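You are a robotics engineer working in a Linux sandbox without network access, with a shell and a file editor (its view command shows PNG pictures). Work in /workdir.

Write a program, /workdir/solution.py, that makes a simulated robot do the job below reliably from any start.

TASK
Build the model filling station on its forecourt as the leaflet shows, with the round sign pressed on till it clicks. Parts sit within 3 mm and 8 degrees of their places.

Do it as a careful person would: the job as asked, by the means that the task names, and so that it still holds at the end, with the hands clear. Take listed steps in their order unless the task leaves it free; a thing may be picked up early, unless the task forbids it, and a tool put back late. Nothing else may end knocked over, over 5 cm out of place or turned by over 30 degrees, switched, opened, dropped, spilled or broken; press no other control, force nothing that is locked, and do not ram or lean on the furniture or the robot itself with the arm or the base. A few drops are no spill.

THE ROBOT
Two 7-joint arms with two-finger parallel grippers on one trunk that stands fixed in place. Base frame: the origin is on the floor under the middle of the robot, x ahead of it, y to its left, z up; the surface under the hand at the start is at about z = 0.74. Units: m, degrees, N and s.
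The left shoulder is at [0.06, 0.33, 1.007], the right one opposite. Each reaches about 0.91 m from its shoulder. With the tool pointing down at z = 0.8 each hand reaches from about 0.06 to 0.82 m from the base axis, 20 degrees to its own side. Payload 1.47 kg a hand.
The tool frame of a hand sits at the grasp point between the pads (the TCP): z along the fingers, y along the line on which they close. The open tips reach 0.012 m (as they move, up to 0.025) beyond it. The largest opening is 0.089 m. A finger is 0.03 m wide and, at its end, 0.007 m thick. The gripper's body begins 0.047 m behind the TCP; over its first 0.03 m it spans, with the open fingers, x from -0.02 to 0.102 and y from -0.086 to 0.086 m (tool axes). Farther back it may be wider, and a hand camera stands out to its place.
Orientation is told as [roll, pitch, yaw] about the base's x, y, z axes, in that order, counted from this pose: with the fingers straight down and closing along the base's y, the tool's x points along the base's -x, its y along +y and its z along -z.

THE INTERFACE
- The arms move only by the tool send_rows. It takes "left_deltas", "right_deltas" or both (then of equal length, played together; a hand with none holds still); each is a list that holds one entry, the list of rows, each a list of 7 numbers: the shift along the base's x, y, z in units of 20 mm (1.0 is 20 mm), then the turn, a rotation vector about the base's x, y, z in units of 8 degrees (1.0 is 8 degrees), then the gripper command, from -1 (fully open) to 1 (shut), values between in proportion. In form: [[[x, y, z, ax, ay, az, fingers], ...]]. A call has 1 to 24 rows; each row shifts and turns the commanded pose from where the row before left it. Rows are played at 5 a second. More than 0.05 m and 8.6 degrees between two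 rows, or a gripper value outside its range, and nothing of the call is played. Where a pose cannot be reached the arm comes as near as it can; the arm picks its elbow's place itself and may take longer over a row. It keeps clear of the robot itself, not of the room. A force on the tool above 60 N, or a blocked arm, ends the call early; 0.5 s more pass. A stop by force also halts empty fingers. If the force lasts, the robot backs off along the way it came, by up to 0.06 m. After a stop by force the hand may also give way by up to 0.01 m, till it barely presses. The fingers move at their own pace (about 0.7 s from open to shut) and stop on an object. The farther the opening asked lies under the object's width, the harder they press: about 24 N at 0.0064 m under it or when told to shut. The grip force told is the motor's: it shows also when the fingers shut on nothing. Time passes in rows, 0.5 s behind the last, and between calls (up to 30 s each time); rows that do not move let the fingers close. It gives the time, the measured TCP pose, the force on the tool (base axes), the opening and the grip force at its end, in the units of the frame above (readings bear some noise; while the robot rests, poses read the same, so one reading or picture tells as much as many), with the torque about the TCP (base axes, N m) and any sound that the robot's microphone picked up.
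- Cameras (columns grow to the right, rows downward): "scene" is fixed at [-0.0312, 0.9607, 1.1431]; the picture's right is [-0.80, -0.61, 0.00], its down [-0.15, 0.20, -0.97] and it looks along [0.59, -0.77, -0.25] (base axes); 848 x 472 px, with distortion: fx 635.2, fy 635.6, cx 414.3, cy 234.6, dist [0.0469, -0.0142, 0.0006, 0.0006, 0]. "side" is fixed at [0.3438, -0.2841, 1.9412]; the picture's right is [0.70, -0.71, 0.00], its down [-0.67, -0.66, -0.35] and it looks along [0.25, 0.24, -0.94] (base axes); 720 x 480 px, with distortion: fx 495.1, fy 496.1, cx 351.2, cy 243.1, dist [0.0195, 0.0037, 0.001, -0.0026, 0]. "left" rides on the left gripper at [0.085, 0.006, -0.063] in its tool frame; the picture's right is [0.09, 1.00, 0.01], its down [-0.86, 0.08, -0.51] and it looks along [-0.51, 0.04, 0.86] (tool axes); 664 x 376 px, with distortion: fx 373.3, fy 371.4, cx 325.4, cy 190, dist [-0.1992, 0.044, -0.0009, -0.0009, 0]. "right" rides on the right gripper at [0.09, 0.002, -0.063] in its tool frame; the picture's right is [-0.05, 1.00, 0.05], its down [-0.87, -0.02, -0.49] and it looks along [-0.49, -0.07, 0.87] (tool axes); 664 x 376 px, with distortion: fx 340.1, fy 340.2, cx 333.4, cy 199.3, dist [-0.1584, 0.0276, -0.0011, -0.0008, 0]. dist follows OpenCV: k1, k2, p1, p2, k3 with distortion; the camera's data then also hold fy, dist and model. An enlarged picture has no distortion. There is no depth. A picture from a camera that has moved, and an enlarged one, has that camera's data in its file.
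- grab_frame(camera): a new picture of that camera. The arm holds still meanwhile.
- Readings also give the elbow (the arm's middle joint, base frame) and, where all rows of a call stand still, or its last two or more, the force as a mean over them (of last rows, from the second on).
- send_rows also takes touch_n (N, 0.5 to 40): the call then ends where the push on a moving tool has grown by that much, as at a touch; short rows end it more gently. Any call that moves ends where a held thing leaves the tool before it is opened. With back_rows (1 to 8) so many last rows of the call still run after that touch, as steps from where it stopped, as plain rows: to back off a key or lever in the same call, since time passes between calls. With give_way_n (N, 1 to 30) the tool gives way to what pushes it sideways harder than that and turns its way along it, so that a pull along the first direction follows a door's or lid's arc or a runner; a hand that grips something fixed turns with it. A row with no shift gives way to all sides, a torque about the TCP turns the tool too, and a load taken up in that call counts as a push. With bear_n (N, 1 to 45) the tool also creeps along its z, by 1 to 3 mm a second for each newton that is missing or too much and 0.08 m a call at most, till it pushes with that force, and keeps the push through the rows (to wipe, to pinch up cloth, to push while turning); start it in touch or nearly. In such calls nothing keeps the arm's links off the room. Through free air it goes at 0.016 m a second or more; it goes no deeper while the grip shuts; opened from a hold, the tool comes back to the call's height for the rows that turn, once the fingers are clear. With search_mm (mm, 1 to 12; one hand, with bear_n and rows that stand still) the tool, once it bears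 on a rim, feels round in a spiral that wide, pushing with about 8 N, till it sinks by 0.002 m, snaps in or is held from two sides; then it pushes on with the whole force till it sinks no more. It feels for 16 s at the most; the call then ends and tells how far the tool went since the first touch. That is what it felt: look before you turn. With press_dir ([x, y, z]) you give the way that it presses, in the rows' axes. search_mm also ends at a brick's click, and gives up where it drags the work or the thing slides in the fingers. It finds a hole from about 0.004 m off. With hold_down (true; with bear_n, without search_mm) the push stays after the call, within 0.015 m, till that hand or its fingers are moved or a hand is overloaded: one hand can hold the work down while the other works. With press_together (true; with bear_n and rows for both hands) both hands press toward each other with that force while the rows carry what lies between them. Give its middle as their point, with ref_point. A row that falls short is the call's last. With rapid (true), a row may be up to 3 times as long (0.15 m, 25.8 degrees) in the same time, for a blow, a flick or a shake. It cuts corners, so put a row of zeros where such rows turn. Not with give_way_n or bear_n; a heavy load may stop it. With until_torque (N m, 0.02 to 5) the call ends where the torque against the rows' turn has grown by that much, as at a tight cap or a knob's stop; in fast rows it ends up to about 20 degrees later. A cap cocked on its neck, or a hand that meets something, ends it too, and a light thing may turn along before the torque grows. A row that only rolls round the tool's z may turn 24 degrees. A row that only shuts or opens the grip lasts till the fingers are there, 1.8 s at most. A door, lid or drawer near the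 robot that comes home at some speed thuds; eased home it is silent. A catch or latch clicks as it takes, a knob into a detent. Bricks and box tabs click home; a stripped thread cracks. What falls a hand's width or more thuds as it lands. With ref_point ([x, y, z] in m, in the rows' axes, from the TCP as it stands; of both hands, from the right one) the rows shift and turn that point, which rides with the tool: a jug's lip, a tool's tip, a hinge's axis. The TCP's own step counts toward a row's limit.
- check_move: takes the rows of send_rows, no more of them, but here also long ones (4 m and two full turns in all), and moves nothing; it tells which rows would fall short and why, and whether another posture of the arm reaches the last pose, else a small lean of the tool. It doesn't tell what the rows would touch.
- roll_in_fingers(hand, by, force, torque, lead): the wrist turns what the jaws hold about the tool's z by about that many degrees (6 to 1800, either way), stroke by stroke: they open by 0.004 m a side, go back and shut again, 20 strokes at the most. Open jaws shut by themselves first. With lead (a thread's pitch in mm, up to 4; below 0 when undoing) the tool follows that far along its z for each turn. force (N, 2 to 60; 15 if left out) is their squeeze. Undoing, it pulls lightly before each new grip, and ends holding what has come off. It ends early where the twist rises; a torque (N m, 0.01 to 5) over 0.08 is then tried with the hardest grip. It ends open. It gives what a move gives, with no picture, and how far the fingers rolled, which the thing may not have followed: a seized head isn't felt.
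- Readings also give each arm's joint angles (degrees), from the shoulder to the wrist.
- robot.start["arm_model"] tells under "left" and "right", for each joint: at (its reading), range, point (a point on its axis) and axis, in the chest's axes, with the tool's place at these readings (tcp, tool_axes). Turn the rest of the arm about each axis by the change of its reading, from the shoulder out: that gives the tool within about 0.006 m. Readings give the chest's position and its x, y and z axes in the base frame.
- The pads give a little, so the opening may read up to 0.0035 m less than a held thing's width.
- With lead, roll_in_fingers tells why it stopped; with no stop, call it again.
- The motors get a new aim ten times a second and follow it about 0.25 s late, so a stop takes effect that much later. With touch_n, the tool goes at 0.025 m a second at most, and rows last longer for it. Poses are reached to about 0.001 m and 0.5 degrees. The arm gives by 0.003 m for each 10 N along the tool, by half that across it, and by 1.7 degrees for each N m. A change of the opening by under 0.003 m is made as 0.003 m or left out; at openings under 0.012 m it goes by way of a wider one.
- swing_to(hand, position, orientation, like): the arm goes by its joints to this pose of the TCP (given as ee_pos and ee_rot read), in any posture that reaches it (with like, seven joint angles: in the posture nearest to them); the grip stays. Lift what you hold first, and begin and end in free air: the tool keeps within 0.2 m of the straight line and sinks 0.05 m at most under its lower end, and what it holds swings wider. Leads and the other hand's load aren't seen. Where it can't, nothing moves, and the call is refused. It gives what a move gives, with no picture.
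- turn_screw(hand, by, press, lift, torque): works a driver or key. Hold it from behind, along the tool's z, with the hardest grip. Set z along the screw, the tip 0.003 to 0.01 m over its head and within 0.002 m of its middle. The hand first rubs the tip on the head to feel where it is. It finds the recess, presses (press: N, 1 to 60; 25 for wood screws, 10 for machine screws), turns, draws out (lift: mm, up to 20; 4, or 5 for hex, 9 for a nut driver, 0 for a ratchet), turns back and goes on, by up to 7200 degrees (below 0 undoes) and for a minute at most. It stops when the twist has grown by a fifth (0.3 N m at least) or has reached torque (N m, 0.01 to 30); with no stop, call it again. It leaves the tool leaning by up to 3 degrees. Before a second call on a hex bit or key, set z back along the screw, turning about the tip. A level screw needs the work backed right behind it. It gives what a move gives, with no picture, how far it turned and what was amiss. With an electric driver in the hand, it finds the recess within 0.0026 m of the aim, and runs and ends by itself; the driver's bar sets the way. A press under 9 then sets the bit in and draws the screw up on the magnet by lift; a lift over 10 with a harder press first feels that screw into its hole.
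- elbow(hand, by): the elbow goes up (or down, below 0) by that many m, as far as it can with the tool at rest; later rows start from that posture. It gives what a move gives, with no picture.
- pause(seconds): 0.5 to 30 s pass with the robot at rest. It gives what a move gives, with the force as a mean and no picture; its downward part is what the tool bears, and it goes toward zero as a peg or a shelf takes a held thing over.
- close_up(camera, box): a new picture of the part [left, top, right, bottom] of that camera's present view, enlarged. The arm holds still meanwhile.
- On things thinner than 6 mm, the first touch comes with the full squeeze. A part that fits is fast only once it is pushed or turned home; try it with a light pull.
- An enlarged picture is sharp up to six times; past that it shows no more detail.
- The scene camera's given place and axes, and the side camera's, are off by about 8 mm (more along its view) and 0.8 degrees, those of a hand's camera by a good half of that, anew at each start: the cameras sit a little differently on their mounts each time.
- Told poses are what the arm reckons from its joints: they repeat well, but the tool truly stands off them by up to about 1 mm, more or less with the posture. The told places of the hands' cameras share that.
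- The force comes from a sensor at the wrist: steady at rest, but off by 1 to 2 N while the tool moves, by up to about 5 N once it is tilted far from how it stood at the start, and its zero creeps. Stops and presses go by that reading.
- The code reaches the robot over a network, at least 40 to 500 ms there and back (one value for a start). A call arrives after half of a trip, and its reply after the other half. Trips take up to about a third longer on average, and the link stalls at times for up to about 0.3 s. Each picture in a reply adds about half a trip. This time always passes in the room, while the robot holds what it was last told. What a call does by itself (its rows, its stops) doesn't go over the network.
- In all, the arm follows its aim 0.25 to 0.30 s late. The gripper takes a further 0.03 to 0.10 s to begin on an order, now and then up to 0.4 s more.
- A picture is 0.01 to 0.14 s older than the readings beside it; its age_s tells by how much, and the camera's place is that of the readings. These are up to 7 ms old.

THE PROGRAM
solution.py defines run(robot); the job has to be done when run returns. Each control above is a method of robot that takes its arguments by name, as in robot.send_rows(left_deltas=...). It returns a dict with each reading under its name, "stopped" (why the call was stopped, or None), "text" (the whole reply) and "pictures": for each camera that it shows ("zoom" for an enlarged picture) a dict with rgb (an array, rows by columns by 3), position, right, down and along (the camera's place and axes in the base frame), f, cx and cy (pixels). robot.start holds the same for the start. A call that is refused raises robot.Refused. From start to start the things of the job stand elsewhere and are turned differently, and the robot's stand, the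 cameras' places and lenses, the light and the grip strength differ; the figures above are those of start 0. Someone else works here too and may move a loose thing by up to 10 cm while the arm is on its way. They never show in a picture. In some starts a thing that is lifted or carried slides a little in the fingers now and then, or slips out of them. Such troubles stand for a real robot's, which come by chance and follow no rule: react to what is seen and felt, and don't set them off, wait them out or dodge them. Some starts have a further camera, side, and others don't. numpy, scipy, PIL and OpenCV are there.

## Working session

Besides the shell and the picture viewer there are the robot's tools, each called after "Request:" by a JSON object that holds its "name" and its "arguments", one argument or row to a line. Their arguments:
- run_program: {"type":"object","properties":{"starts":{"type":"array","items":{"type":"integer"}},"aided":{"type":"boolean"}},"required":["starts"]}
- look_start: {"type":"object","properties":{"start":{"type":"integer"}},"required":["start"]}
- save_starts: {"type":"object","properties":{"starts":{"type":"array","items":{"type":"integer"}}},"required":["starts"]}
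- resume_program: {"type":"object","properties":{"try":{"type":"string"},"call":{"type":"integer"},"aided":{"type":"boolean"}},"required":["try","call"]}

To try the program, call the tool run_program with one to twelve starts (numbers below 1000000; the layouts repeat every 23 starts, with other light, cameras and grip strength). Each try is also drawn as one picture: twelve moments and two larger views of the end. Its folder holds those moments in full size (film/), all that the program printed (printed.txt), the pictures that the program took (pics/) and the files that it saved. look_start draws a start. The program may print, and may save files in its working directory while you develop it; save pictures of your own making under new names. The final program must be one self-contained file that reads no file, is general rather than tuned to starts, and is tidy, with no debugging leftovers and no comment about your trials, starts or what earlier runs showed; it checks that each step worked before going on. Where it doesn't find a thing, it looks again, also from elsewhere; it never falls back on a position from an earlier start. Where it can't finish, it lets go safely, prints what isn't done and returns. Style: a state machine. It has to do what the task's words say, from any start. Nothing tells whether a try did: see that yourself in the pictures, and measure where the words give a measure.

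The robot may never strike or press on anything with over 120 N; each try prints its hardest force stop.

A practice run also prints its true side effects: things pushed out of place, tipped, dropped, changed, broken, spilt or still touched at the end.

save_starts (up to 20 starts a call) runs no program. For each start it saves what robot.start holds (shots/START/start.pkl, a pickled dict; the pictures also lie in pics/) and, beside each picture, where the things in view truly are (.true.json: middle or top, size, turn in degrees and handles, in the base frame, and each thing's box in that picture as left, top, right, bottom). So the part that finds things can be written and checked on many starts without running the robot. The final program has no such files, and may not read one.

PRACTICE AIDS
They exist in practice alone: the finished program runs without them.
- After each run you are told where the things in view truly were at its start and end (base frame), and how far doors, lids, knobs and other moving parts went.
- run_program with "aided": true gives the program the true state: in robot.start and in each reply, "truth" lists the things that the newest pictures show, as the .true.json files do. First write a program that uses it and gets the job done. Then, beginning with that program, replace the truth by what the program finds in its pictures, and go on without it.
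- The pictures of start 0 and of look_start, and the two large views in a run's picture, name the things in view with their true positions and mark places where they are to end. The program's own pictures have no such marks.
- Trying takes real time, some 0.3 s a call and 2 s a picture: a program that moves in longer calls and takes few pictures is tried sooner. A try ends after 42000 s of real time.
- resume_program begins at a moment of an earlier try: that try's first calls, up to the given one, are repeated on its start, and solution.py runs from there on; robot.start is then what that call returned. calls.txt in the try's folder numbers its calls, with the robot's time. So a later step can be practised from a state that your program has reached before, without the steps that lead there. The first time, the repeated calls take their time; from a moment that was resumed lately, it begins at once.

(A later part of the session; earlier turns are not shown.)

```bash
cd /workdir && cat src/f_plan.py
```

```text
# ---------------------------------------------------------------------------- planning

OPENING = 10.0  # how much wider than the part the fingers open
HOVER = pose(-60 * Z)  # from a grasp back to where the hand waits and looks
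LIFT = pose(22 * Z)  # frees a part from its holder
WAITING = 16.0  # height over the rim of its seat at which a held part is measured
LEANS = {0: 40, 5: 15, 12: 10, 19: 7}  # sideways leans for a longer reach, and how deep the pads may then grip


def leaning(lean, widths):
    """Leans the tool sideways about its fingertips."""
    tips = np.multiply.outer(fingertip(widths) - 4, Z)
    return pose(tips, lean * X) @ pose(-tips)


def opened(width):
    return min(width + OPENING, WIDE_OPEN)


class Grasps:
    """The ways to hold a shape: the tool's poses in its frame, their widths, depths and merits."""

    def __init__(self, shape, shell):
        turns = (spin(Y, np.arange(0, 360, 10))[:, None] @ spin(Z, [0, 180])).reshape(-1, 1, 4, 4)
        self.shell, found = shell, []
        for hold, width in shape.holds:
            tip = fingertip(width)
            shifts = pose(lattice([-11, 0, 11], [0], np.array([0, 3, 6, 9, 16, 27]) - tip))
            tools = (hold @ turns @ shifts).reshape(-1, 4, 4)
            hand = np.concatenate([finger_boxes(width + 3), grown(shell, 3)])
            tools = tools[clearance(tools[:, None] @ hand, shape.solids, 1.0) > 0.3]
            pad = lattice(np.arange(-14, 15, 2), [width / 2 - 1.5], tip - np.arange(1, 40, 2))
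            touching = inside(carry(tools, pad).reshape(-1, 3), shape.solids).reshape(len(tools), -1)
            depths = (touching * (tip - pad[:, 2])).max(1)
            merits = 2.5 * np.sqrt(touching.mean(1)) + 0.005 * hold[2, 3] - 0.01 * abs(hold[0, 3])
            found.append([column[touching.mean(1) > 0.03] for column in (tools, width + 0 * depths, depths, merits)])
        self.tools, self.widths, self.depths, self.merits = (np.concatenate(column) for column in zip(*found))

    def hands(self, chosen):
        """Boxes that the hand takes up as it opens from these grasps, in the tool frame."""
        widths, which = np.unique(self.widths[chosen], return_inverse=True)
        return np.array([np.concatenate([finger_boxes(width)[::5], finger_boxes(opened(width)), self.shell])
                         for width in widths])[which]


@dataclass
class Plan:
    """Which arm takes which thing how, and where it puts it."""
    arm: Arm
    thing: Thing
    step: Step
    grasp: np.ndarray  # the tool's pose in the thing's frame
    width: float
    lean: float

    @property
    def take(self):
        return self.thing.place @ self.grasp @ leaning(self.lean, self.width)

    @property
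    def held(self):
        """The likeliest grasp once the leaning fingers have shut."""
        return self.grasp @ leaning(self.lean / 2, self.width)


class Planner:
    """Finds a grasp that works where a part lies and where it belongs, or a place to regrip it."""

    def __init__(self, arms, scene):
        self.arms, self.scene = arms, scene
        shell = np.concatenate([arms[0].shell, arms[1].shell[-2:-1]])
        self.grasps = {shape: Grasps(shape, shell) for shape in dict.fromkeys(step.shape for step in STEPS)}

    def obstacles(self, thing):
        return np.concatenate([self.scene.obstacles(thing), self.scene.clutter])

    def rate(self, thing, places, chosen, lean=0):
        """How good the chosen grasps are with the thing at these places, by arm, place and grasp."""
        grasps, obstacles = self.grasps[thing.shape], self.obstacles(thing)
        tools = places[:, None] @ grasps.tools[chosen] @ leaning(lean, grasps.widths[chosen])
        tilts = angle_between(tools[..., :3, 2], -Z)
        scores = np.full((2, *tilts.shape), -np.inf)
        where = np.argwhere((tilts < 95) & (grasps.depths[chosen] <= LEANS[abs(lean)]))
        for batch in np.array_split(where, len(where) // 600 + 1) if len(where) else ():
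            hands = tools[batch[:, 0], batch[:, 1], None] @ grasps.hands(chosen[batch[:, 1]])
            aloft = clearance(hands, self.scene.floor, 2.0) > 1.5
            gaps = clearance(hands[aloft], obstacles, 10.0)
            place, grasp = batch[aloft][gaps > 2].T
            for index, arm in enumerate(self.arms) if len(place) else ():
                joints, reached = arm.solve(tools[place, grasp])
                links = arm.body(tools[place, grasp], joints, NO_BOXES)
                reached &= clearance(links, np.concatenate([self.scene.floor, self.scene.leaflet.boxes]), 9.0) > 8
                ease = np.minimum(joints - arm.limits[:, 0], arm.limits[:, 1] - joints).min(1).clip(max=30) / 30
                camera_tilt = angle_between((tools[place, grasp] @ arm.mount)[:, :3, 2], -Z)
                score = 0.2 * gaps[gaps > 2] + ease - tilts[place, grasp] / 90 - camera_tilt / 120
                scores[index, place, grasp] = np.where(reached, score, -np.inf)
        return scores

    def takes(self, plan):
        """Whether the open hand can get to the part and lift it."""
        arm, thing, take = plan.arm, plan.thing, plan.take
        obstacles, hand = np.concatenate([self.obstacles(thing), self.scene.floor]), arm.hand(opened(plan.width))
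        everything = np.concatenate([obstacles, thing.boxes])
        return (arm.passes(np.array([take, *line(take, take @ HOVER, 12)]), hand, everything)
                and arm.passes(line(take, LIFT @ take, 12), hand, obstacles)
                and clearance((LIFT @ thing.boxes)[None], obstacles)[0] > -2
                and arm.route(take @ HOVER, hand, everything, start=arm.home) is not None)

    def puts(self, plan, start):
        """Whether the hand can bring the part from this pose of the tool to its place, and leave it there."""
        arm, step, grasp, goal = plan.arm, plan.step, plan.grasp, self.scene.goal(plan.step)
        obstacles, shut = np.concatenate([self.obstacles(plan.thing), self.scene.floor]), arm.hand(plan.width)
        tools = goal @ np.array([step.entering(10, step.depth + WAITING), step.entering(0, step.depth), BASE]) @ grasp
        loaded = np.concatenate([shut, inv(grasp) @ step.shape.solids])
        return (arm.passes(tools, shut, obstacles)
                and arm.passes(line(tools[-1] @ HOVER, tools[-1], 12), arm.hand(opened(plan.width)), obstacles)
                and arm.route(tools[0], loaded, obstacles, start=start) is not None)

    def best(self, thing, scores, steps, chosen, lean):
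        """The best plan that works; scores go by arm, twin, step and chosen grasp."""
        grasps, place = self.grasps[thing.shape], thing.place
        scores = scores + RANDOM.normal(0, 0.05, scores.shape)
        for _ in range(40):
            if scores.max() == -np.inf:
                break
            arm, twin, step, grasp = np.unravel_index(scores.argmax(), scores.shape)
            thing.place = place @ thing.shape.twins[twin]
            tool = grasps.tools[chosen[grasp]]
            plan = Plan(self.arms[arm], thing, steps[step], tool, grasps.widths[chosen[grasp]], lean)
            outcomes = [plan] + [replace(plan, grasp=plan.held)] * bool(lean)
            if self.takes(plan) and all(self.puts(outcome, LIFT @ plan.take) for outcome in outcomes):
                return plan
            scores[arm, twin, step] -= 0.6 * (apart(grasps.tools[chosen], tool)[1] < 15)
            scores[arm, twin, step, grasp] = -np.inf
        thing.place = place
        return None

    def resting_places(self, thing, arms):
        """Steps that put the thing down on empty spots of the board, near all of these arms."""
        scene = self.scene
        spots = grounded(scene.area(20), scene.floor)
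        spots = spots[inside(spots - Z, grown(scene.board, [-25, -25, 0])) & ~inside(spots + Z, scene.station.boxes)]
        rests = np.array([thing.shape.resting(up) for up in thing.shape.ups if up[2] >= 0])
        turns = pose(turn=turn_of(scene.table)) @ spin(Z, np.arange(0, 360, 30))
        places = (pose(spots)[:, None, None] @ turns[:, None] @ rests).reshape(-1, 4, 4)
        room = clearance(places[:, None] @ thing.shape.solids, self.obstacles(thing), 35.0)
        feet = carry(places, thing.shape.corners) * [1, 1, 0] + (origin(scene.table)[2] + 4) * Z
        room[~inside(feet.reshape(-1, 3), grown(scene.board, 5)).reshape(len(places), -1).all(1)] = 0
        distance = np.max([norm(origin(places) - arm.shoulder, axis=1) for arm in arms], axis=0)
        merit = np.where(room > 12, room - 0.2 * distance.clip(650) + RANDOM.normal(0, 8, len(room)), -np.inf)
        merit = merit.reshape(len(spots), -1)
        order = np.argsort(-merit, axis=0)[:6] * merit.shape[1] + np.arange(merit.shape[1])
        return [Step(thing.shape, inv(scene.station.place) @ places[index], 0)
                for index in order.flat if merit.flat[index] > -np.inf]

    def direct(self, thing, step, taking, putting, lean):
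        return self.best(thing, (taking + putting)[:, :, None], [step], np.arange(taking.shape[-1]), lean)

    def staged(self, thing, step, taking, putting, lean):
        """A plan that sets the thing down where it can be taken in a way that suits the step."""
        arms = [self.arms[scores.max((1, 2)).argmax()] for scores in (taking, putting)]
        merits = self.grasps[step.shape].merits
        rests = self.resting_places(thing, arms[:1]) + self.resting_places(thing, arms)
        if not rests:
            return None
        places = np.array([self.scene.goal(rest) for rest in rests])
        first, second = (np.argsort(-scores + RANDOM.normal(0, spread, len(merits)))[:80]
                         for scores, spread in ((taking.max((0, 1)) + merits, 0.5), (putting.max((0, 1)), 0.8)))
        onward = (self.rate(thing, places, second) + putting[:, :, second]).max((0, 2))
        onward -= apart(places, self.scene.goal(step))[1] / 120
        down = self.rate(thing, places, first) + merits[first] + onward.clip(min=-5)[:, None]
        return self.best(thing, taking[:, :, None, first] + down[:, None], rests, first, lean)

    def plan(self, step):
        """A plan that builds in a part for this step, or else one that lays it ready for that, or None."""
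        merits = self.grasps[step.shape].merits
        every = np.arange(len(merits))
        things = [thing for thing in self.scene.loose if thing.shape is step.shape]
        putting = {thing: self.rate(thing, self.scene.goal(step)[None], every) + merits for thing in things}
        things = [thing for thing in things if putting[thing].max() > -np.inf]
        for way, size in [(self.direct, 0), (self.direct, 5), *itertools.product([self.staged], LEANS)]:
            options = [(self.rate(thing, thing.place @ step.shape.twins, every, lean), thing, lean)
                       for thing in things for lean in {size, -size}]
            for taking, thing, lean in sorted(options, key=lambda option: -(option[0] + merits).max()):
                plan = taking.max() > -np.inf and way(thing, step, taking, putting[thing], lean)
                if plan:
                    return plan
        return None

    def aside(self, plan):
        """The plan, changed so that it sets the held part down on the board."""
        def tilt(rest):
            return angle_between((self.scene.goal(rest) @ plan.grasp)[:3, 2], -Z).round(-1)

        for rest in sorted(self.resting_places(plan.thing, [plan.arm]), key=tilt):
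            if self.puts(replace(plan, step=rest), plan.arm.tool):
                return replace(plan, step=rest)
        raise Trouble(f"there is no place to set the {plan.thing.shape.name} down")

    def dragging(self, thing):
        """An arm, a pose of its shut fingertips on top of the thing, and a shift that draws it into the open."""
        obstacles = self.obstacles(thing)
        barriers = obstacles[carry(obstacles, CUBE)[..., 2].max(1) > corners(thing.boxes)[:, 2].min() + 2.5]
        shifts = np.multiply.outer(np.arange(0, 71, 10), rotate(spin(Z, np.arange(0, 360, 15)), X))
        moved = pose(shifts).reshape(-1, 1, 4, 4) @ thing.boxes
        low, high = (clearance(pose(lift * Z) @ moved, barriers, 45.0).reshape(len(shifts), -1) for lift in (0, 50))
        far = np.min([norm(thing.middle + shifts - arm.shoulder, axis=-1) for arm in self.arms], axis=0).clip(700)
        merit = low.clip(max=25) + high - 0.15 * norm(shifts, axis=-1) - 0.3 * far + RANDOM.normal(0, 2, low.shape)
        merit[np.minimum.accumulate(low) < np.clip(low[0, 0], -3, 0) - 2] = -np.inf
        marks, upward = carry(thing.place, thing.shape.spots[:, 0]), rotate(thing.place, thing.shape.spots[:, 1])[:, 2] > 0.7
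        marks = np.array(sorted(marks[upward], key=lambda mark: norm(mark - thing.middle) + RANDOM.normal(0, 3))[:25])
        tips = [0 * Z, *np.multiply.outer([12, 25, 40, 55, 70], shifts[1, ::2] / 10).reshape(-1, 3)]
        turns = (pose(turn=tips)[:, None] @ spin(Z, np.arange(0, 360, 30)) @ DOWN).reshape(-1, 4, 4)
        lowest = fingertip(0) * Z - np.sign(turns[:, 2, :3].round(2)) * [14, 6, 0]
        tools = (pose(marks)[:, None] @ turns @ pose(-lowest)).reshape(-1, 4, 4)
        cost = (norm(marks - thing.middle, axis=1)[:, None] + angle_between(turns[:, :3, 2], -Z) / 2).ravel()
        obstacles = np.concatenate([obstacles, self.scene.floor])
        gaps = clearance(tools[:, None] @ self.arms[0].hand(0), obstacles, 10.0)
        tools = tools[gaps > 2][np.argsort((cost - 2 * gaps)[gaps > 2])[:60]]
        for shift in shifts[2:].reshape(-1, 3)[np.argsort(-merit[2:], axis=None)[:np.isfinite(merit[2:]).sum()][:8]]:
            for tool, arm in itertools.product(tools, self.arms):
                course = np.concatenate([line(LIFT @ tool, tool, 12), line(tool, pose(shift) @ tool, 12)])
                if arm.passes(course, arm.hand(0), obstacles) and arm.route(LIFT @ tool, arm.hand(0), obstacles, arm.home):
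                    return arm, tool, shift
        raise Trouble(f"there is no way to get at the {thing.shape.name}")

    def pressing(self, point):
        """An arm, and a pose as upright as may be with its shut fingertips just over this point."""
        obstacles = np.concatenate([self.obstacles(None), self.scene.floor])
        for tilt, arm in itertools.product(range(0, 41, 5), self.arms):
            outward = unit((point - arm.shoulder) * [1, 1, 0])
            for roll in (0, 90, -90, 45, -45, 135, -135):
                bearing = np.degrees(np.arctan2(outward[1], outward[0])) + roll
                tool = pose(point + 10 * Z, tilt * np.cross(outward, Z)) @ spin(Z, bearing) @ spin(X, 180)
                tool = tool @ pose(-fingertip(0) * Z)
                joints, reached = arm.solve(pose(np.outer([-30, 0, 25], Z)) @ tool)
                if reached.all() and joints[:, 3].min() > 45 and arm.route(tool, arm.hand(0), obstacles, arm.home):
                    return arm, tool
        raise Trouble("no hand gets over the sign")


def viewpoint_route(arm, points, distances, obstacles, keep_out, blockers, earlier, spread, twist):
    """A route to a camera pose that shows the points from another side than the earlier ones, or None."""
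    middle = points.mean(0)
    tips = [(0, 0), *itertools.product((16, 30, 44, 58), range(0, 360, 30))]
    sides = np.array([spin(Z, bearing) @ spin(Y, tip) for tip, bearing in tips])
    eyes = (pose(middle) @ sides[:, None] @ pose(np.outer(distances, Z))).reshape(-1, 4, 4)
    covered = np.repeat([hidden(eye, points, blockers).mean() for eye in origin(eyes)], 8)
    cameras = (eyes[:, None] @ spin(Z, np.arange(0, 360, 45)) @ DOWN).reshape(-1, 4, 4)
    cost = (70 * covered + 0.08 * norm(origin(cameras) - middle, axis=1) + RANDOM.normal(0, 2, len(cameras))
            + 0.3 * np.abs(angle_between(cameras[:, :3, 2], -Z) - 28))
    if earlier:
        cost -= angle_between(cameras[:, None, :3, 2], np.array(earlier)[:, :3, 2]).min(1).clip(max=spread)
        turns = np.stack(np.broadcast_arrays(cameras, *earlier), axis=1)[..., :3, :3]
        variety = np.linalg.svd((turns - turns.mean(1, keepdims=True)).reshape(len(turns), -1, 3), compute_uv=False)
        cost -= twist * (variety @ [0.1, 0.1, 1])  # the camera's mount shows only in turns about all its axes
    tools = cameras @ inv(arm.mount)
    upright = (angle_between(tools[:, :3, 2], -Z) < 70) & (clearance(tools[:, None] @ arm.riding, keep_out, 21.0) > 20)
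    tools, cost = tools[upright], cost[upright]
    joints, reached = arm.solve(tools)
    order = np.argsort(cost + 0.1 * np.abs(joints - arm.joints).max(1) + 0.5 * (45 - joints[:, 3]).clip(0))
    order = order[reached[order]][:100]
    order = order[clearance(arm.body(tools[order], joints[order], arm.riding), obstacles) > 25]
    routes = (arm.route(tool, arm.riding, obstacles) for tool in tools[order[:8]])
    return next((route for route in routes if route is not None), None)
```

```bash
cd /workdir && cat src/e_scene.py
```

```text
# ---------------------------------------------------------------------------- the scene

TABLE_HEIGHT = 740.0  # roughly; the pictures tell it exactly
GLIMPSED = 0.16  # likeness from which a thing counts as seen where it is expected
RECOGNISED = 0.27  # from which it counts as seen anywhere
SURE = 0.42  # and from which no better match is sought
LEVEL = (2.5, 2.5, 1.5, 2, 2, 5)  # slack of a part that was found resting on one of its sides
ASKEW = (3, 3, 3, 6, 6, 6)  # and of one that leans on something

# Shapes that may be taken for each other, in the order of seeking: large and colourful ones first.
KINDS = [list(alike) for _, alike in itertools.groupby(
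    sorted(dict.fromkeys(step.shape for step in STEPS), key=lambda shape: (shape.plain, -shape.radius)),
    lambda shape: shape.radius)]


@dataclass(eq=False)
class Thing:
    shape: Shape
    place: np.ndarray
    score: float = 1.0  # how well it fitted the pictures

    @property
    def boxes(self):
        return self.place @ self.shape.solids

    @property
    def middle(self):
        return carry(self.place, self.shape.middle)[0]

    def mix_ups(self, shape):
        """Places of this shape that may have been taken for it: turned about its own axis, or about the upright."""
        turns = np.outer([0, 90, 180, 270], np.eye(6)[5])
        places = [*varied(self.place, turns[:4 // len(shape.twins)], self.place)]
        return places + [*varied(self.place, turns[1:], pose(self.middle))] * bool(abs(self.place[2, 2]) < 0.7)


def boxes_of(things):
    return np.concatenate([NO_BOXES] + [thing.boxes for thing in things])


def sighted(shape, guess, views, others):
    """The part that rests near the guess; a strip that goes on beyond its ends does not count as one."""
    score, place = locate(shape, guess, views, LEVEL if np.abs(guess[2, :3]).max() > 0.998 else ASKEW, others)
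    extent = np.ptp(shape.corners, axis=0)
    beyond = place @ pose(np.outer([1, -1], extent * (extent == extent.max())))
    if shape.plain:
        score *= 0.35 + prominence(shape, place, views, others)
    return Thing(shape, place, score - np.clip(likeness(shape, beyond, views) - 0.1, 0, None).max())


def find(shape, views, guesses, slack, least=RECOGNISED):
    """The level thing of this shape near one of the guesses."""
    found = [locate(shape, place, views, slack, NO_BOXES) for place in guesses]
    score, place = max(found, key=lambda pair: pair[0], default=(0, None))
    if score < least:
        raise Trouble(f"the {shape.name} is not to be seen")
    return Thing(shape, levelled(place), score)


def calibrated(arm, station, views):
    """Corrects the arm's camera by these views of the forecourt, and tells where they put it."""
    shape, place = station.shape, station.place
    seen = [max((locate(shape, place, [view], (spread, spread, spread, 0.7, 0.7, 1.5), NO_BOXES)
                 for spread in (5, 9, 14)), key=lambda pair: pair[0])[1] for view in views]
    for tolerance in (2, 0.4, 0.2):
        matches = [match_edges(shape, where, view, 0.8, NO_BOXES) for where, view in zip(seen, views)]
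        cameras = np.array([view.camera for view in views])

        def errors(steps):
            return misfits(stepped(place, steps[:6]), cameras @ pose(steps[6:9], steps[9:]), matches)

        steps = least_errors(errors, np.zeros(12), (20, 20, 20, 0.01, 0.01, 5, 10, 10, 10, 2, 2, 2), tolerance)
        place, arm.correction = stepped(place, steps[:6]), arm.correction @ pose(steps[6:9], steps[9:])
        seen = [place] * len(views)
    if np.median([likeness(shape, place[None], [view], NO_BOXES) for view in views]) < 0.5:
        arm.correction = BASE
        raise Trouble(f"the views of the {arm.side} camera do not agree")
    plaster = carry(place, lattice(np.arange(50, 140, 5), np.arange(-40, 20, 5), [0]))
    pixels = [np.int32(view.pixels(carry(inv(view.camera), plaster))).clip(0, view.size - 1) for view in views]
    arm.gains = balancing(np.concatenate([view.rgb[at[:, 1], at[:, 0]] for view, at in zip(views, pixels)]))
    return place


class Scene:
    """What stands where: the station as far as it is built, the loose parts and everything else."""

    def __init__(self, overview):
        shape = forecourt()
        spots, bed = lattice(np.arange(200, 1150, 8), np.arange(-750, 750, 8), [0]), box(2000, 2000, TABLE_HEIGHT + 8)[None]
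        self.station = find(shape, overview, search(shape, overview, spots, bed, [Z], NO_BOXES, 8), (10, 10, 12, 1, 1, 3))
        self.built, self.loose = [], []
        self.first_views, self.first_things = [], []  # of the board before anything was touched
        self.attempts = []  # the things gone for since the last one was taken
        self.set_around(overview)

    def set_around(self, overview):
        """Places the board under the forecourt, and the leaflet somewhere behind the board."""
        self.table = self.station.place @ pose((0, 30, -24))  # under the middle of the board
        self.board = self.table @ box(350, 160, (0, 8))[None]
        behind = pose(lattice(np.arange(-500, 500, 12), np.arange(130, 260, 12), [0]))
        places = (self.table @ behind[:, None] @ spin(Z, [-10, 0, 10])).reshape(-1, 4, 4)
        shape = leaflet()
        guesses = places[likeliest(shape, places, overview, 150, 5)]
        self.leaflet = find(shape, overview, guesses, (8, 8, 0.001, 0.001, 0.001, 1), GLIMPSED)
        self.clutter = self.crowded

    @property
    def floor(self):
        return np.concatenate([self.board, [self.table @ box(800, 500, (-40, 0))]])

    @property
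    def crowded(self):
        """The layer over the table in which there may be things that were not seen."""
        return self.table @ box(900, 700, (0, 130))[None]

    def obstacles(self, *without):
        things = [thing for thing in (self.station, self.leaflet, *self.loose) if thing not in without]
        return boxes_of(things)

    def area(self, pitch):
        """Points on the table wherever a part can be."""
        return carry(self.table, lattice(np.arange(-540, 540, pitch), np.arange(-380, 260, pitch), [0]))

    def peril(self, points):
        """How bad it is to lose a part at these points: by the fall, and by the distance from open ground."""
        points = carry(inv(self.table), points)
        return points[:, 2] + 2 * norm(points[:, :2] - points[:, :2].clip((-380, -200), (300, 110)), axis=1)

    @property
    def due(self):
        return next((step for step in STEPS if step not in self.built), None)

    def goal(self, step):
        return self.station.place @ step.goal

    def set_built(self, steps):
        self.built, self.station.shape = steps, forecourt()
        for step in steps:
            self.station.shape.join(step.shape, step.goal, marked=all(step.lead))
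        self.station.shape.finished().sample /= 1 + 0.3 * len(steps)

    def relocate(self, views):
        """Places the station anew, wherever on the board it has got to."""
        station, bare = self.station, forecourt()
        score, place = locate(station.shape, station.place, views, (6, 6, 0.3, 0.01, 0.01, 3), NO_BOXES)
        if score < SURE:
            guesses = [place, *search(bare, views, self.area(6), self.floor, [Z], NO_BOXES, 6)]
            place = find(station.shape, views, guesses, (8, 8, 0.3, 0.01, 0.01, 3)).place
        station.place = levelled(place)

    def built_boxes(self, without):
        return boxes_of(Thing(step.shape, self.goal(step)) for step in self.built if step is not without)

    def examine(self, step, views, others):
        """Whether the views allow that the part of this step is in its place, and the part as they show it there."""
        others = np.concatenate([others, self.station.boxes[:2], self.built_boxes(step), boxes_of(self.loose)])
        ideal = Thing(step.shape, self.goal(step))
        seated, adrift = (Thing(step.shape, *locate(step.shape, ideal.place, views, slack, others)[::-1])
                          for slack in ((0.7, 0.7, 0.7, 0.7, 0.7, 1), (3, 3, 4, 3, 3, 4)))
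        seen = adrift if adrift.score > seated.score + 0.1 else seated
        off = rotate(inv(ideal.place), seen.middle - ideal.middle)
        if any(step.lead) and not all(step.lead):
            off[0] /= 3  # along its groove, the next walls push it into place
        astray = (norm(off) > 2.7 or apart(seen.place, ideal.place)[1] > 6) and seen.score > RECOGNISED
        absent = seen.score < GLIMPSED and sightings(step.shape, ideal.place, views, others)
        return not (astray or absent), seen

    def audit(self, views):
        """Strikes off the uppermost built parts that are not in their places, and counts in lost ones that are."""
        for step in STEPS[::-1]:
            middle = Thing(step.shape, self.goal(step)).middle
            covered = hidden(middle + 500 * Z, middle[None], self.built_boxes(step))[0]
            if step in self.built and not covered:
                placed, seen = self.examine(step, views, NO_BOXES)
                if not placed:
                    self.set_built([other for other in self.built if other is not step])
                    if seen.score > RECOGNISED:
                        self.loose.append(seen)
            elif step not in self.built and step.shape in self.missing():
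                placed, seen = self.examine(step, views, NO_BOXES)
                if placed and seen.score > RECOGNISED:
                    self.set_built(self.built + [step])

    def missing(self):
        """The shapes of the parts that are neither built in nor known to lie somewhere."""
        shapes = [step.shape for step in STEPS if step not in self.built]
        for thing in self.loose:
            shapes.remove(thing.shape)
        return shapes

    def credit(self, thing):
        """Its likeness, less for vain attempts at its place, and as far as the room itself looks like it there."""
        def among(things):
            return sum(other.shape is thing.shape and norm(other.middle - thing.middle) < 12 for other in things)

        doubt = 0 if among(self.first_things) else likeness(thing.shape, thing.place[None], self.first_views)[0]
        if thing.shape.plain and thing.place[2, 2] < 0.9 and np.abs(thing.place[:3, 2] @ self.table[:3, :2]).min() < 0.05:
            doubt = max(doubt, 0.7 * thing.score)  # a bar that lies along the edges of the board may just be one of them
        return thing.score - 0.1 * among(self.attempts) - doubt

    def settle_on(self, alike, rivals):
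        """Takes the rivals that fit best for the parts of these shapes, as far as they leave each other room."""
        self.loose = [thing for thing in self.loose if thing.shape not in alike]
        for thing in sorted(rivals, key=self.credit, reverse=True):
            if (thing.score > RECOGNISED and thing.shape in self.missing()
                    and clearance(thing.boxes[None], boxes_of(self.loose))[0] > -3):
                self.loose.append(thing)

    def recheck(self, alike, views, wanted=()):
        """Places the known parts of these shapes anew, if the views show them well or they are wanted."""
        rivals = []
        for thing in (thing for thing in self.loose if thing.shape in alike):
            others = self.obstacles(thing)
            if sightings(thing.shape, thing.place, views, others) < 2:
                rivals.append(thing)
                continue
            seen = [sighted(shape, place, views, others) for shape in alike for place in thing.mix_ups(shape)]
            faint = GLIMPSED < max(one.score for one in seen) < min(thing.score, SURE)
            rivals += [thing] if faint and thing.shape not in wanted else seen
        self.settle_on(alike, rivals)

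    def seek(self, alike, views, anyhow=False):
        """Searches for the missing or doubtful parts of these shapes: as they usually stand, or however they may have fallen."""
        rivals, spots, bed = [thing for thing in self.loose if thing.shape in alike], self.area(3), self.floor
        doubtful = [thing for thing in rivals
                    if self.credit(thing) < SURE and sightings(thing.shape, thing.place, views, NO_BOXES)]
        others = self.obstacles(*doubtful)
        if anyhow:
            bed = np.concatenate([bed, self.table @ holders(), self.obstacles(self.leaflet, *doubtful)])
        else:
            spots = spots[~inside(spots + 12 * Z, self.station.boxes[:1])]
        for shape in alike:
            if shape in self.missing() + [thing.shape for thing in doubtful]:
                ups = shape.ups if anyhow else shape.ups[:shape.usual]
                rivals += [sighted(shape, place, views, others) for place in search(shape, views, spots, bed, ups, others)]
        self.settle_on(alike, rivals)

    def review(self, views, wanted=()):
        """Checks the known parts and seeks the others; the wanted ones also in unusual places and postures."""
        for alike in KINDS:
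            self.recheck(alike, views, wanted)
            self.seek(alike, views)
        for alike in KINDS:
            if set(alike) & set(wanted):
                known = set(self.loose)
                self.seek(alike, views, anyhow=True)
                if set(self.loose) - known:
                    self.recheck(alike, views, wanted)

    def map_clutter(self, views, overview):
        """Finds what lies heaped on the table around the board."""
        self.first_views, self.first_things = views, [replace(thing) for thing in self.loose]
        known = grown(self.obstacles(), 4)
        cells = np.concatenate([self.area(30), carry(self.table, lattice(np.arange(-540, 150, 30), [280, 310, 340, 370], [0]))])
        cells = cells[~inside(cells + Z, grown(np.concatenate([self.board, known]), 20))]
        heights, standing = np.zeros(len(cells)), np.ones(len(cells), bool)
        for height in (10, 40, 70, 100):
            standing &= colour_share([*views, *overview], cells + height * Z, [CHANNEL["table"], CHANNEL["grey"]])[0] < 0.3
            heights[standing] = height + 25
        heaps = [pose(cell) @ box(20, 20, (0, height)) for cell, height in zip(cells, heights) if height]
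        self.clutter = np.concatenate([self.table @ holders(), np.reshape(heaps, (-1, 4, 4))])
```

```bash
cd /workdir && cat src/b_shapes.py
```

```text
# ---------------------------------------------------------------------------- the kit

# Hue, hue spread, range of saturation, range of brightness.
COLOURS = {
    "white": (0, 999, (-1, 0.26), (0.30, 2)),
    "bright": (0, 999, (-1, 0.26), (0.56, 2)),
    "grey": (0, 999, (-1, 0.36), (0.10, 0.62)),
    "steel": (0, 999, (-1, 0.58), (0.08, 0.62)),
    "dark": (0, 999, (-1, 2), (-1, 0.40)),
    "glass": (210, 30, (0.2, 2), (-1, 0.7)),
    "red": (2, 24, (0.32, 2), (0.12, 2)),
    "yellow": (51, 18, (0.26, 2), (0.22, 2)),
    "green": (138, 36, (0.32, 2), (0.08, 2)),
    "grass": (82, 24, (0.33, 2), (0.20, 2)),
    "board": (214, 24, (0.22, 2), (0.48, 2)),
    "table": (135, 55, (0.07, 0.55), (0.10, 2)),
}
CHANNEL = {name: index for index, name in enumerate(COLOURS)}
SPOKES = rotate(spin(Y, np.arange(0, 360, 22.5)), X)


class Shape:
    """What a thing looks like, what room it takes and where it can be held.

    Its origin is the middle of its foot, with z up as it stands in the finished model.
    """

    def __init__(self, name, period=180, ups=(Z,), usual=1, play=0.5):
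        self.name = name
        self.ups, self.usual = ups, usual  # the sides that can be uppermost at rest; the first so many often are
        self.play = play  # how far askew it can sit between the pads
        self.sample = 0.04  # the share of its marks that a view must show to count half
        self.twins = spin(Z, np.arange(0, 360, period))  # turns that leave it looking the same
        self.solids = NO_BOXES
        self.edges = np.zeros((0, 4, 3))  # point, normal of one face, of the other, direction
        self.spots = np.zeros((0, 2, 3))  # point, normal
        self.channels = np.zeros(0, int)
        self.weights = np.zeros(0)
        self.holds = []  # (pose with y along the line of closing, width)

    def solid(self, piece):
        self.solids = np.concatenate([self.solids, piece[None]])

    def edge(self, a, b, normal, other_normal):
        count = int(np.clip(norm(b - a) / 2.5, 3, 20))
        rest = np.broadcast_to([normal, other_normal, unit(b - a)], (count, 3, 3))
        points = np.linspace(a, b, count + 2)[1:-1, None]
        self.edges = np.concatenate([self.edges, np.concatenate([points, rest], axis=1)])

    def outline(self, points, normal, closed=True):
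        points, normal = np.array(points, float), unit(np.array(normal, float))
        for a, b in list(zip(points, np.roll(points, -1, axis=0)))[:None if closed else -1]:
            self.edge(a, b, normal, normal)

    def circle(self, centre, radius, side, rim=True):
        """Outlines a disc that faces this side, or a ring drawn on one."""
        ring = [centre + radius * SPOKES, side + 0 * SPOKES, SPOKES if rim else side + 0 * SPOKES, np.cross(SPOKES, Y)]
        self.edges = np.concatenate([self.edges] + int(1 + radius / 15) * [np.stack(ring, axis=1)])

    def dots(self, points, normals, colour, weight=1.0):
        spots = np.stack(np.broadcast_arrays(points, unit(np.array(normals, float))), axis=1)
        self.spots = np.concatenate([self.spots, spots])
        self.channels = np.r_[self.channels, [CHANNEL[colour]] * len(spots)]
        self.weights = np.r_[self.weights, [weight / len(spots)] * len(spots)]

    def patch(self, piece, faces, colour, weight=1.0, outlined=True):
        """Colours these faces of a box, over whatever colour was there."""
        covered = np.abs(carry(inv(piece), self.spots[:, 0])).max(1, initial=0) < 1.01
        covered &= (self.spots[:, 1] @ np.transpose(faces)).max(1, initial=0) > 0.9
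        self.spots, self.channels, self.weights = (
            table[~covered] for table in (self.spots, self.channels, self.weights))
        for normal in faces:
            u, v = np.roll(normal, 1), np.roll(normal, 2)
            counts = [int(np.clip(norm(rotate(piece, side)) / 3, 1, 5)) for side in (u, v)]
            grid = [normal + a * u + b * v
                    for a, b in itertools.product(*[np.linspace(-1, 1, 2 * n + 1)[1::2] for n in counts])]
            self.dots(carry(piece, np.array(grid)), normal, colour, weight)
            if outlined:
                self.outline(carry(piece, normal + np.array([u + v, u - v, -u - v, v - u])), normal)

    def block(self, piece, colour, weight=1.0):
        self.solid(piece)
        self.patch(piece, [X, -X, Y, -Y, Z, -Z], colour, weight, outlined=False)
        for along, a, b in itertools.product((X, Y, Z), (-1, 1), (-1, 1)):
            u, v = a * np.roll(along, 1), b * np.roll(along, 2)
            self.edge(*carry(piece, np.array([u + v - along, u + v + along])), u, v)

    def hold(self, axis, width, *points):
        closing = pose(turn=unit(np.cross(Y, axis)) * np.degrees(np.arccos(axis[1])))
        self.holds += [(pose(point) @ closing, width) for point in points]

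    def join(self, other, place, marked=True):
        """Takes in another shape that stands at this place, with or without its marks."""
        def moved(marks):
            return rotate(place, marks) + np.outer(np.arange(marks.shape[1]) == 0, origin(place))

        self.solids = np.concatenate([self.solids, place @ other.solids])
        if marked:
            self.edges = np.concatenate([self.edges, moved(other.edges)])
            self.spots = np.concatenate([self.spots, moved(other.spots)])
            self.channels = np.r_[self.channels, other.channels]
            self.weights = np.r_[self.weights, 0.1 * other.weights]

    def finished(self):
        """Shuffles the marks, so that the first few of them stand for all."""
        order = np.random.default_rng(0).permutation
        self.edges = self.edges[order(len(self.edges))]
        mixed = order(len(self.spots))
        self.spots, self.channels, self.weights = self.spots[mixed], self.channels[mixed], self.weights[mixed]
        self.corners = corners(self.solids)
        self.middle = (self.corners.min(0) + self.corners.max(0)) / 2
        self.radius = norm(self.corners - self.middle, axis=1).max()
        self.plain = len(set(self.channels)) == 1
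        return self

    def core(self, rest):
        """A copy whose first marks are those that a turn about the upright moves least, in this pose."""
        def order(marks):
            downward = rotate(rest, marks[:, 1:3])[..., 2].max(1) < -0.5
            return np.argsort(norm(carry(rest, marks[:, 0])[:, :2], axis=1).clip(14) + 999 * downward, kind="stable")

        core, first = copy.copy(self), order(self.spots)
        core.spots, core.channels, core.weights = self.spots[first], self.channels[first], self.weights[first]
        core.edges = self.edges[order(self.edges)]
        return core

    def resting(self, up):
        """Its pose on a level surface through the origin, with this direction of it upward."""
        axis = unit(np.cross(up, Z)) if abs(up[2]) < 1 else X
        turned = spin(axis, np.degrees(np.arccos(up[2]))) @ pose(-self.middle)
        return pose(-Z * carry(turned, self.corners)[:, 2].min()) @ turned


def wall(name, half, period=180):
    shape = Shape(name, period, ups=(Z, Y, X, -Z) + (-Y, -X) * (period == 360))
    shape.block(box(half, 4, (0, 76)), "white")
    shape.patch(box(half, 4, (62, 67)), [Y, -Y], "red", 1.5)
    shape.patch(box(half, 4, (62, 67)), [X, -X], "red", 0.3, outlined=False)
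    shape.hold(Y, 8, (0, 0, 70))
    if half < 40:
        shape.hold(X, 2 * half, (0, 0, 68), (0, 0, 40))
    else:
        shape.hold(Y, 8, (-28, 0, 70), (28, 0, 70), (-49, 0, 50), (49, 0, 50))
        shape.hold(Z, 76, (-30, 0, 38), (0, 0, 38), (30, 0, 38))
    return shape


def short_wall():
    return wall("short wall", 17.6).finished()


def back_wall():
    shape = wall("long wall", 55)
    shape.patch(box(9.5, 4, (43, 55)), [Y, -Y], "glass", 0.7)
    return shape.finished()


def shop_front():
    shape = wall("shop front", 55, period=360)
    for piece, colour in ((box((-46, 6.5), 4, (24.5, 55.3)), "glass"), (box((20, 42.5), 4, (11.3, 55.3)), "red")):
        shape.patch(piece, [-Y], colour, 0.7)
        shape.patch(pose(-2 * origin(piece) * X) @ piece, [Y], "white", 0.7, outlined=False)
    shape.patch(box(9.5, 4, (43, 55)), [Y], "white", 1.0, outlined=False)
    return shape.finished()


def roof():
    shape = Shape("roof", ups=(Z, -Z, Y))
    shape.block(box(58.6, 28.1, (4.2, 11.3)), "red", 0.5)
    shape.patch(box(55.05, 24.75, (4.2, 12.3)), [Z], "grey")
    shape.dots([(x, y, 12) for x in (-50, -25, 0, 25, 50) for y in (-26.5, 26.5)]
               + [(x, y, 12) for x in (-57, 57) for y in (-15, 0, 15)], Z, "red")
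    shape.block(box(8.7, 6.6, (12.3, 18.3)), "white", 0.1)
    shape.solid(box(46.5, 17.3, (0, 4.2)))
    shape.patch(box(46.5, 17.3, (4, 11)), [-Z], "white")
    shape.hold(Y, 57, (0, 0, 8.5), (-28, 0, 8.5), (28, 0, 8.5))
    return shape.finished()


def pump(colour):
    shape = Shape(colour + " pump", ups=(Z, Y, X))
    shape.block(box(10, 7, (0, 46)), colour)
    shape.patch(box(7.1, 7, (29.3, 42)), [Y, -Y], "white", 0.3)
    shape.solid(box(6.5, 4.5, (46, 59)))
    shape.patch(box(5, 4, (49, 58.5)), [Y, -Y, Z], "white", 0.5, outlined=False)
    for side in (Y, -Y):
        shape.circle(52.3 * Z + 4 * side, 6.2, side)
    shape.hold(Y, 14, (0, 0, 40), (0, 0, 8))
    shape.hold(X, 20, (0, 0, 40), (0, 0, 8))
    return shape.finished()


def column():
    shape = Shape("column", period=90, ups=(Z, Y))
    shape.block(box(6, 6, (0, 96)), "white")
    shape.patch(box(6, 6, (15, 33)), [X, -X, Y, -Y], "red", 0.7)
    shape.block(box(3.5, 3.5, (96, 100.5)), "white", 0.1)
    for axis in (X, Y):
        shape.hold(axis, 12, (0, 0, 90), (0, 0, 74), (0, 0, 56))
    return shape.finished()


def canopy():
    shape = Shape("canopy", ups=(Z, -Z, Y))
    shape.block(box(78, 27, (0, 12)), "white")
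    shape.patch(box(76, 27, (2, 10)), [Y, -Y], "red", 0.4, outlined=False)
    for x in (-60, 60):
        shape.patch(box((x - 3.8, x + 3.8), 3.8, (0, 1)), [-Z], "grey", 0.3)
    shape.hold(Y, 54, (0, 0, 8.5), (-30, 0, 8.5), (30, 0, 8.5))
    return shape.finished()


def pole():
    shape = Shape("pole", ups=(Z, Y, X))
    shape.block(box(6, 4, (0, 94)), "steel")
    shape.block(box(4, 2.3, (94, 99.5)), "steel", 0.1)
    for axis, width in ((X, 12), (Y, 8)):
        shape.hold(axis, width, (0, 0, 88), (0, 0, 72), (0, 0, 54))
    return shape.finished()


def sign():
    shape = Shape("sign", ups=(Y, Z), usual=2, play=4)
    shape.block(box(10, 7, (0, 11)), "yellow", 0.5)
    centre = 31 * Z
    for angle in (0, 45, 90, 135):
        shape.solid(pose(centre, angle * Y) @ box(21, 5.15, 8.7))
    shape.dots(centre + 22 * SPOKES, SPOKES, "yellow")
    for side in (Y, -Y):
        face = centre + 5.15 * side
        shape.dots(face + 18.5 * SPOKES, side, "red")
        shape.dots(face + 14.5 * SPOKES[np.abs(SPOKES[:, 2]) > 0.6], side, "white", 0.5)
        shape.circle(face, 22, side)
        shape.circle(face, 17, side, rim=False)
    shape.hold(Y, 10.3, (0, 0, 36))
    for spoke in SPOKES[[0, 1, 2, -1, -2]]:
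        shape.hold(spoke, 44, centre)
    return shape.finished()


def taxi():
    shape = Shape("taxi", period=360, ups=(Z, Y, -Y), play=2)
    for piece in (box(58, 18.5, (5, 16.5)), box(47, 20.3, (5, 20)), box(41, 20.8, (0, 15)),
                  box((-30, 16), 16.8, (20, 25.5)), box((-26, 11), 15.5, (25.5, 32)), box((-10, -4), 7, (32, 35.7))):
        shape.solid(piece)
    for x, z in (((-52, -36), 20.5), ((-24, -13), 32), ((-1, 9), 32), ((23, 36), 21), ((38, 53), 19.5)):
        shape.patch(box(x, 14, (z - 1, z)), [Z], "yellow", 0.3, outlined=False)
    shape.patch(box((-10.2, -4.1), 7, (34.7, 35.7)), [Z], "white", 0.3)
    shape.patch(box(20, 20.8, (7, 16)), [Y, -Y], "yellow", 0.7, outlined=False)
    for side in (1, -1):
        flank = np.array([1, side, 1])
        shape.outline(flank * [(56.8, 0, 16.9), (56.8, 17.4, 16), (47.3, 19.5, 18.8), (33, 19.8, 19.6), (-34, 19.8, 19.9),
                               (-46.7, 19.6, 19.5), (-56.8, 17.5, 17.9), (-56.8, 0, 18.9)], Z, closed=False)
        for foot, head, pillar in ((-32.1, -23, -3.6), (20.2, 9.6, -1.5)):
            shape.outline(flank * [(foot, 18.1, 20.3), (pillar, 18, 20.1), (pillar, 15.4, 31), (head, 15.5, 31.3)],
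                          flank * [0, 1, 0.2])
        shape.dots(flank * [(x, 16.8, 25.5) for x in (-23, -15, -8, 3, 10)], flank * [0, 1, 0.2], "dark", 0.5)
        arch = np.array([(-9.6, 20, 4.6), (-6, 20.5, 14.8), (0, 21, 17.9), (6, 20.5, 14.8), (9.6, 20, 4.6)])
        shape.outline(flank * np.concatenate([arch - 34 * X, arch + 34 * X]), side * Y, closed=False)
        for head, foot in ((10.7, 20.1), (-26, -33.1)):
            normal = (np.sign(head), 0, 0.8)
            shape.outline(flank * [(head, 0, 31.6), (head, 14, 30.8), (foot, 16.6, 21.2), (foot, 0, 21.3)], normal, False)
            shape.dots(flank * [((head + foot) / 2, y, 26.3) for y in (3, 9)], normal, "dark", 0.2)
        shape.dots(flank * [(57.1, 4, 13.5)], X, "dark", 0.1)
        shape.dots(flank * [(-57.3, 12, 15)], -X, "red", 0.1)
    shape.hold(Y, 42.2, *[(x, 0, 14) for x in (-40, -20, 0, 20, 40)])
    return shape.finished()


def forecourt():
    def level(x, y, half_x, half_y, z):
        return box((x - half_x, x + half_x), (y - half_y, y + half_y), (z - 1, z))

    shape = Shape("forecourt", period=360)
    shape.block(box(150, 95, (-16, 0)), "white", 0.05)
    shape.patch(box(150, 95, (-1, 0)), [Z], "white", outlined=False)
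    shape.patch(level(-68, 57, 75, 31, 0.4), [Z], "grass")
    shape.patch(level(-40, -66, 43.5, 22.7, 0), [Z], "grey", 0.2)
    shape.solid(level(-40, -12, 78, 14, 4) @ np.diag([1, 1, 7, 1]) @ pose(-0.86 * Z))
    for rim in ((82, 58, 55.3, 26.3, 0), (82, 58, 46.7, 17.7, 0), (118, -62, 6.3, 4.3, 0),
                (-100, -12, 6.3, 6.3, 4), (20, -12, 6.3, 6.3, 4),
                (-60, -12, 10.3, 7.3, 4), (-20, -12, 10.3, 7.3, 4), (-100, -66, 1.1, 23, 0), (20, -66, 1.1, 23, 0)):
        shape.outline(carry(level(*rim), np.array([Z + X + Y, Z + X - Y, Z - X - Y, Z - X + Y])), Z)
    return shape.finished()


def holders():
    """The wooden holders that are part of the project board, in the frame of the table under its middle."""
    sockets = [(210, 115, 12.5, 12.5, 10), (265, 115, 12.5, 12.5, 10), (320, 115, 12.5, 10.5, 10)]
    slots = [(-262, 125, 61.5, 10.5, 6), (-262, 20, 61.5, 10.5, 6), (-302, 72, 24, 10.5, 6), (-222, 72, 24, 10.5, 6)]
    return np.array([pose((x, y, 8)) @ box(half_x, half_y, (0, height)) for x, y, half_x, half_y, height in sockets + slots])


def leaflet():
    shape, sheet = Shape("leaflet", period=360), Shape("sheet")
    sheet.dots(lattice(np.arange(-200, 201, 25), [0], np.arange(10, 300, 25)), -Y, "bright", 10)
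    sheet.outline([(-210, 0, 300), (-210, 0, 150), (-210, 0, 70), (-210, 0, 0),
                   (210, 0, 0), (210, 0, 70), (210, 0, 150), (210, 0, 300)], -Y, closed=False)
    sheet.solid(box(214, (0, 12), (0, 304)))
    shape.join(sheet, spin(X, -27))
    shape.solid(box(214, (65, 195), (0, 110)))
    return shape.finished()


@dataclass(eq=False)
class Step:
    """A step of the leaflet: the part, its pose on the forecourt, and how it goes in."""
    shape: Shape
    goal: np.ndarray
    depth: float  # of its seat
    lead: tuple = (0, 0)  # the corner of its foot that is leaned into a tight socket first
    proud: float = 2.2  # how far over its place it may come to rest and still be let go
    clicks: bool = False

    @property
    def side(self):
        return np.array([*self.lead, 0.0])

    @property
    def corner(self):
        return self.side * np.diag(self.shape.solids[0])[:3]

    def entering(self, outward, height, lean=1.0):
        """Its pose over the goal, leaned toward the leading corner and shifted that way."""
        tilt = lean * self.side * np.minimum(4, np.degrees(1 / np.diag(self.shape.solids[0])[:3]))
        return pose(self.corner + outward * self.side + height * Z, np.cross(Z, tilt)) @ pose(-self.corner)


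SHORT_WALL, COLUMN = short_wall(), column()
STEPS = [
    Step(SHORT_WALL, pose((31, 58, -10), 90 * Z), 10, (0, 1)),
    Step(SHORT_WALL, pose((133, 58, -10), 90 * Z), 10, (0, -1)),
    Step(back_wall(), pose((82, 80, -10)), 10, (1, 1)),
    Step(shop_front(), pose((82, 36, -10)), 10, (1, -1)),
    Step(roof(), pose((82, 58, 62)), 4),
    Step(pump("red"), pose((-60, -12, -4)), 8, (-1, -1)),
    Step(pump("green"), pose((-20, -12, -4)), 8, (1, -1)),
    Step(COLUMN, pose((-100, -12, -10)), 14, (-1, -1)),
    Step(COLUMN, pose((20, -12, -10)), 14, (1, -1)),
    Step(canopy(), pose((-40, -12, 86)), 5),
    Step(pole(), pose((118, -62, -12)), 12, (1, -1)),
    Step(sign(), pose((118, -62, 82)), 6, proud=4, clicks=True),
    Step(taxi(), pose((-40, -66, -2)), 2, proud=4),
]
```

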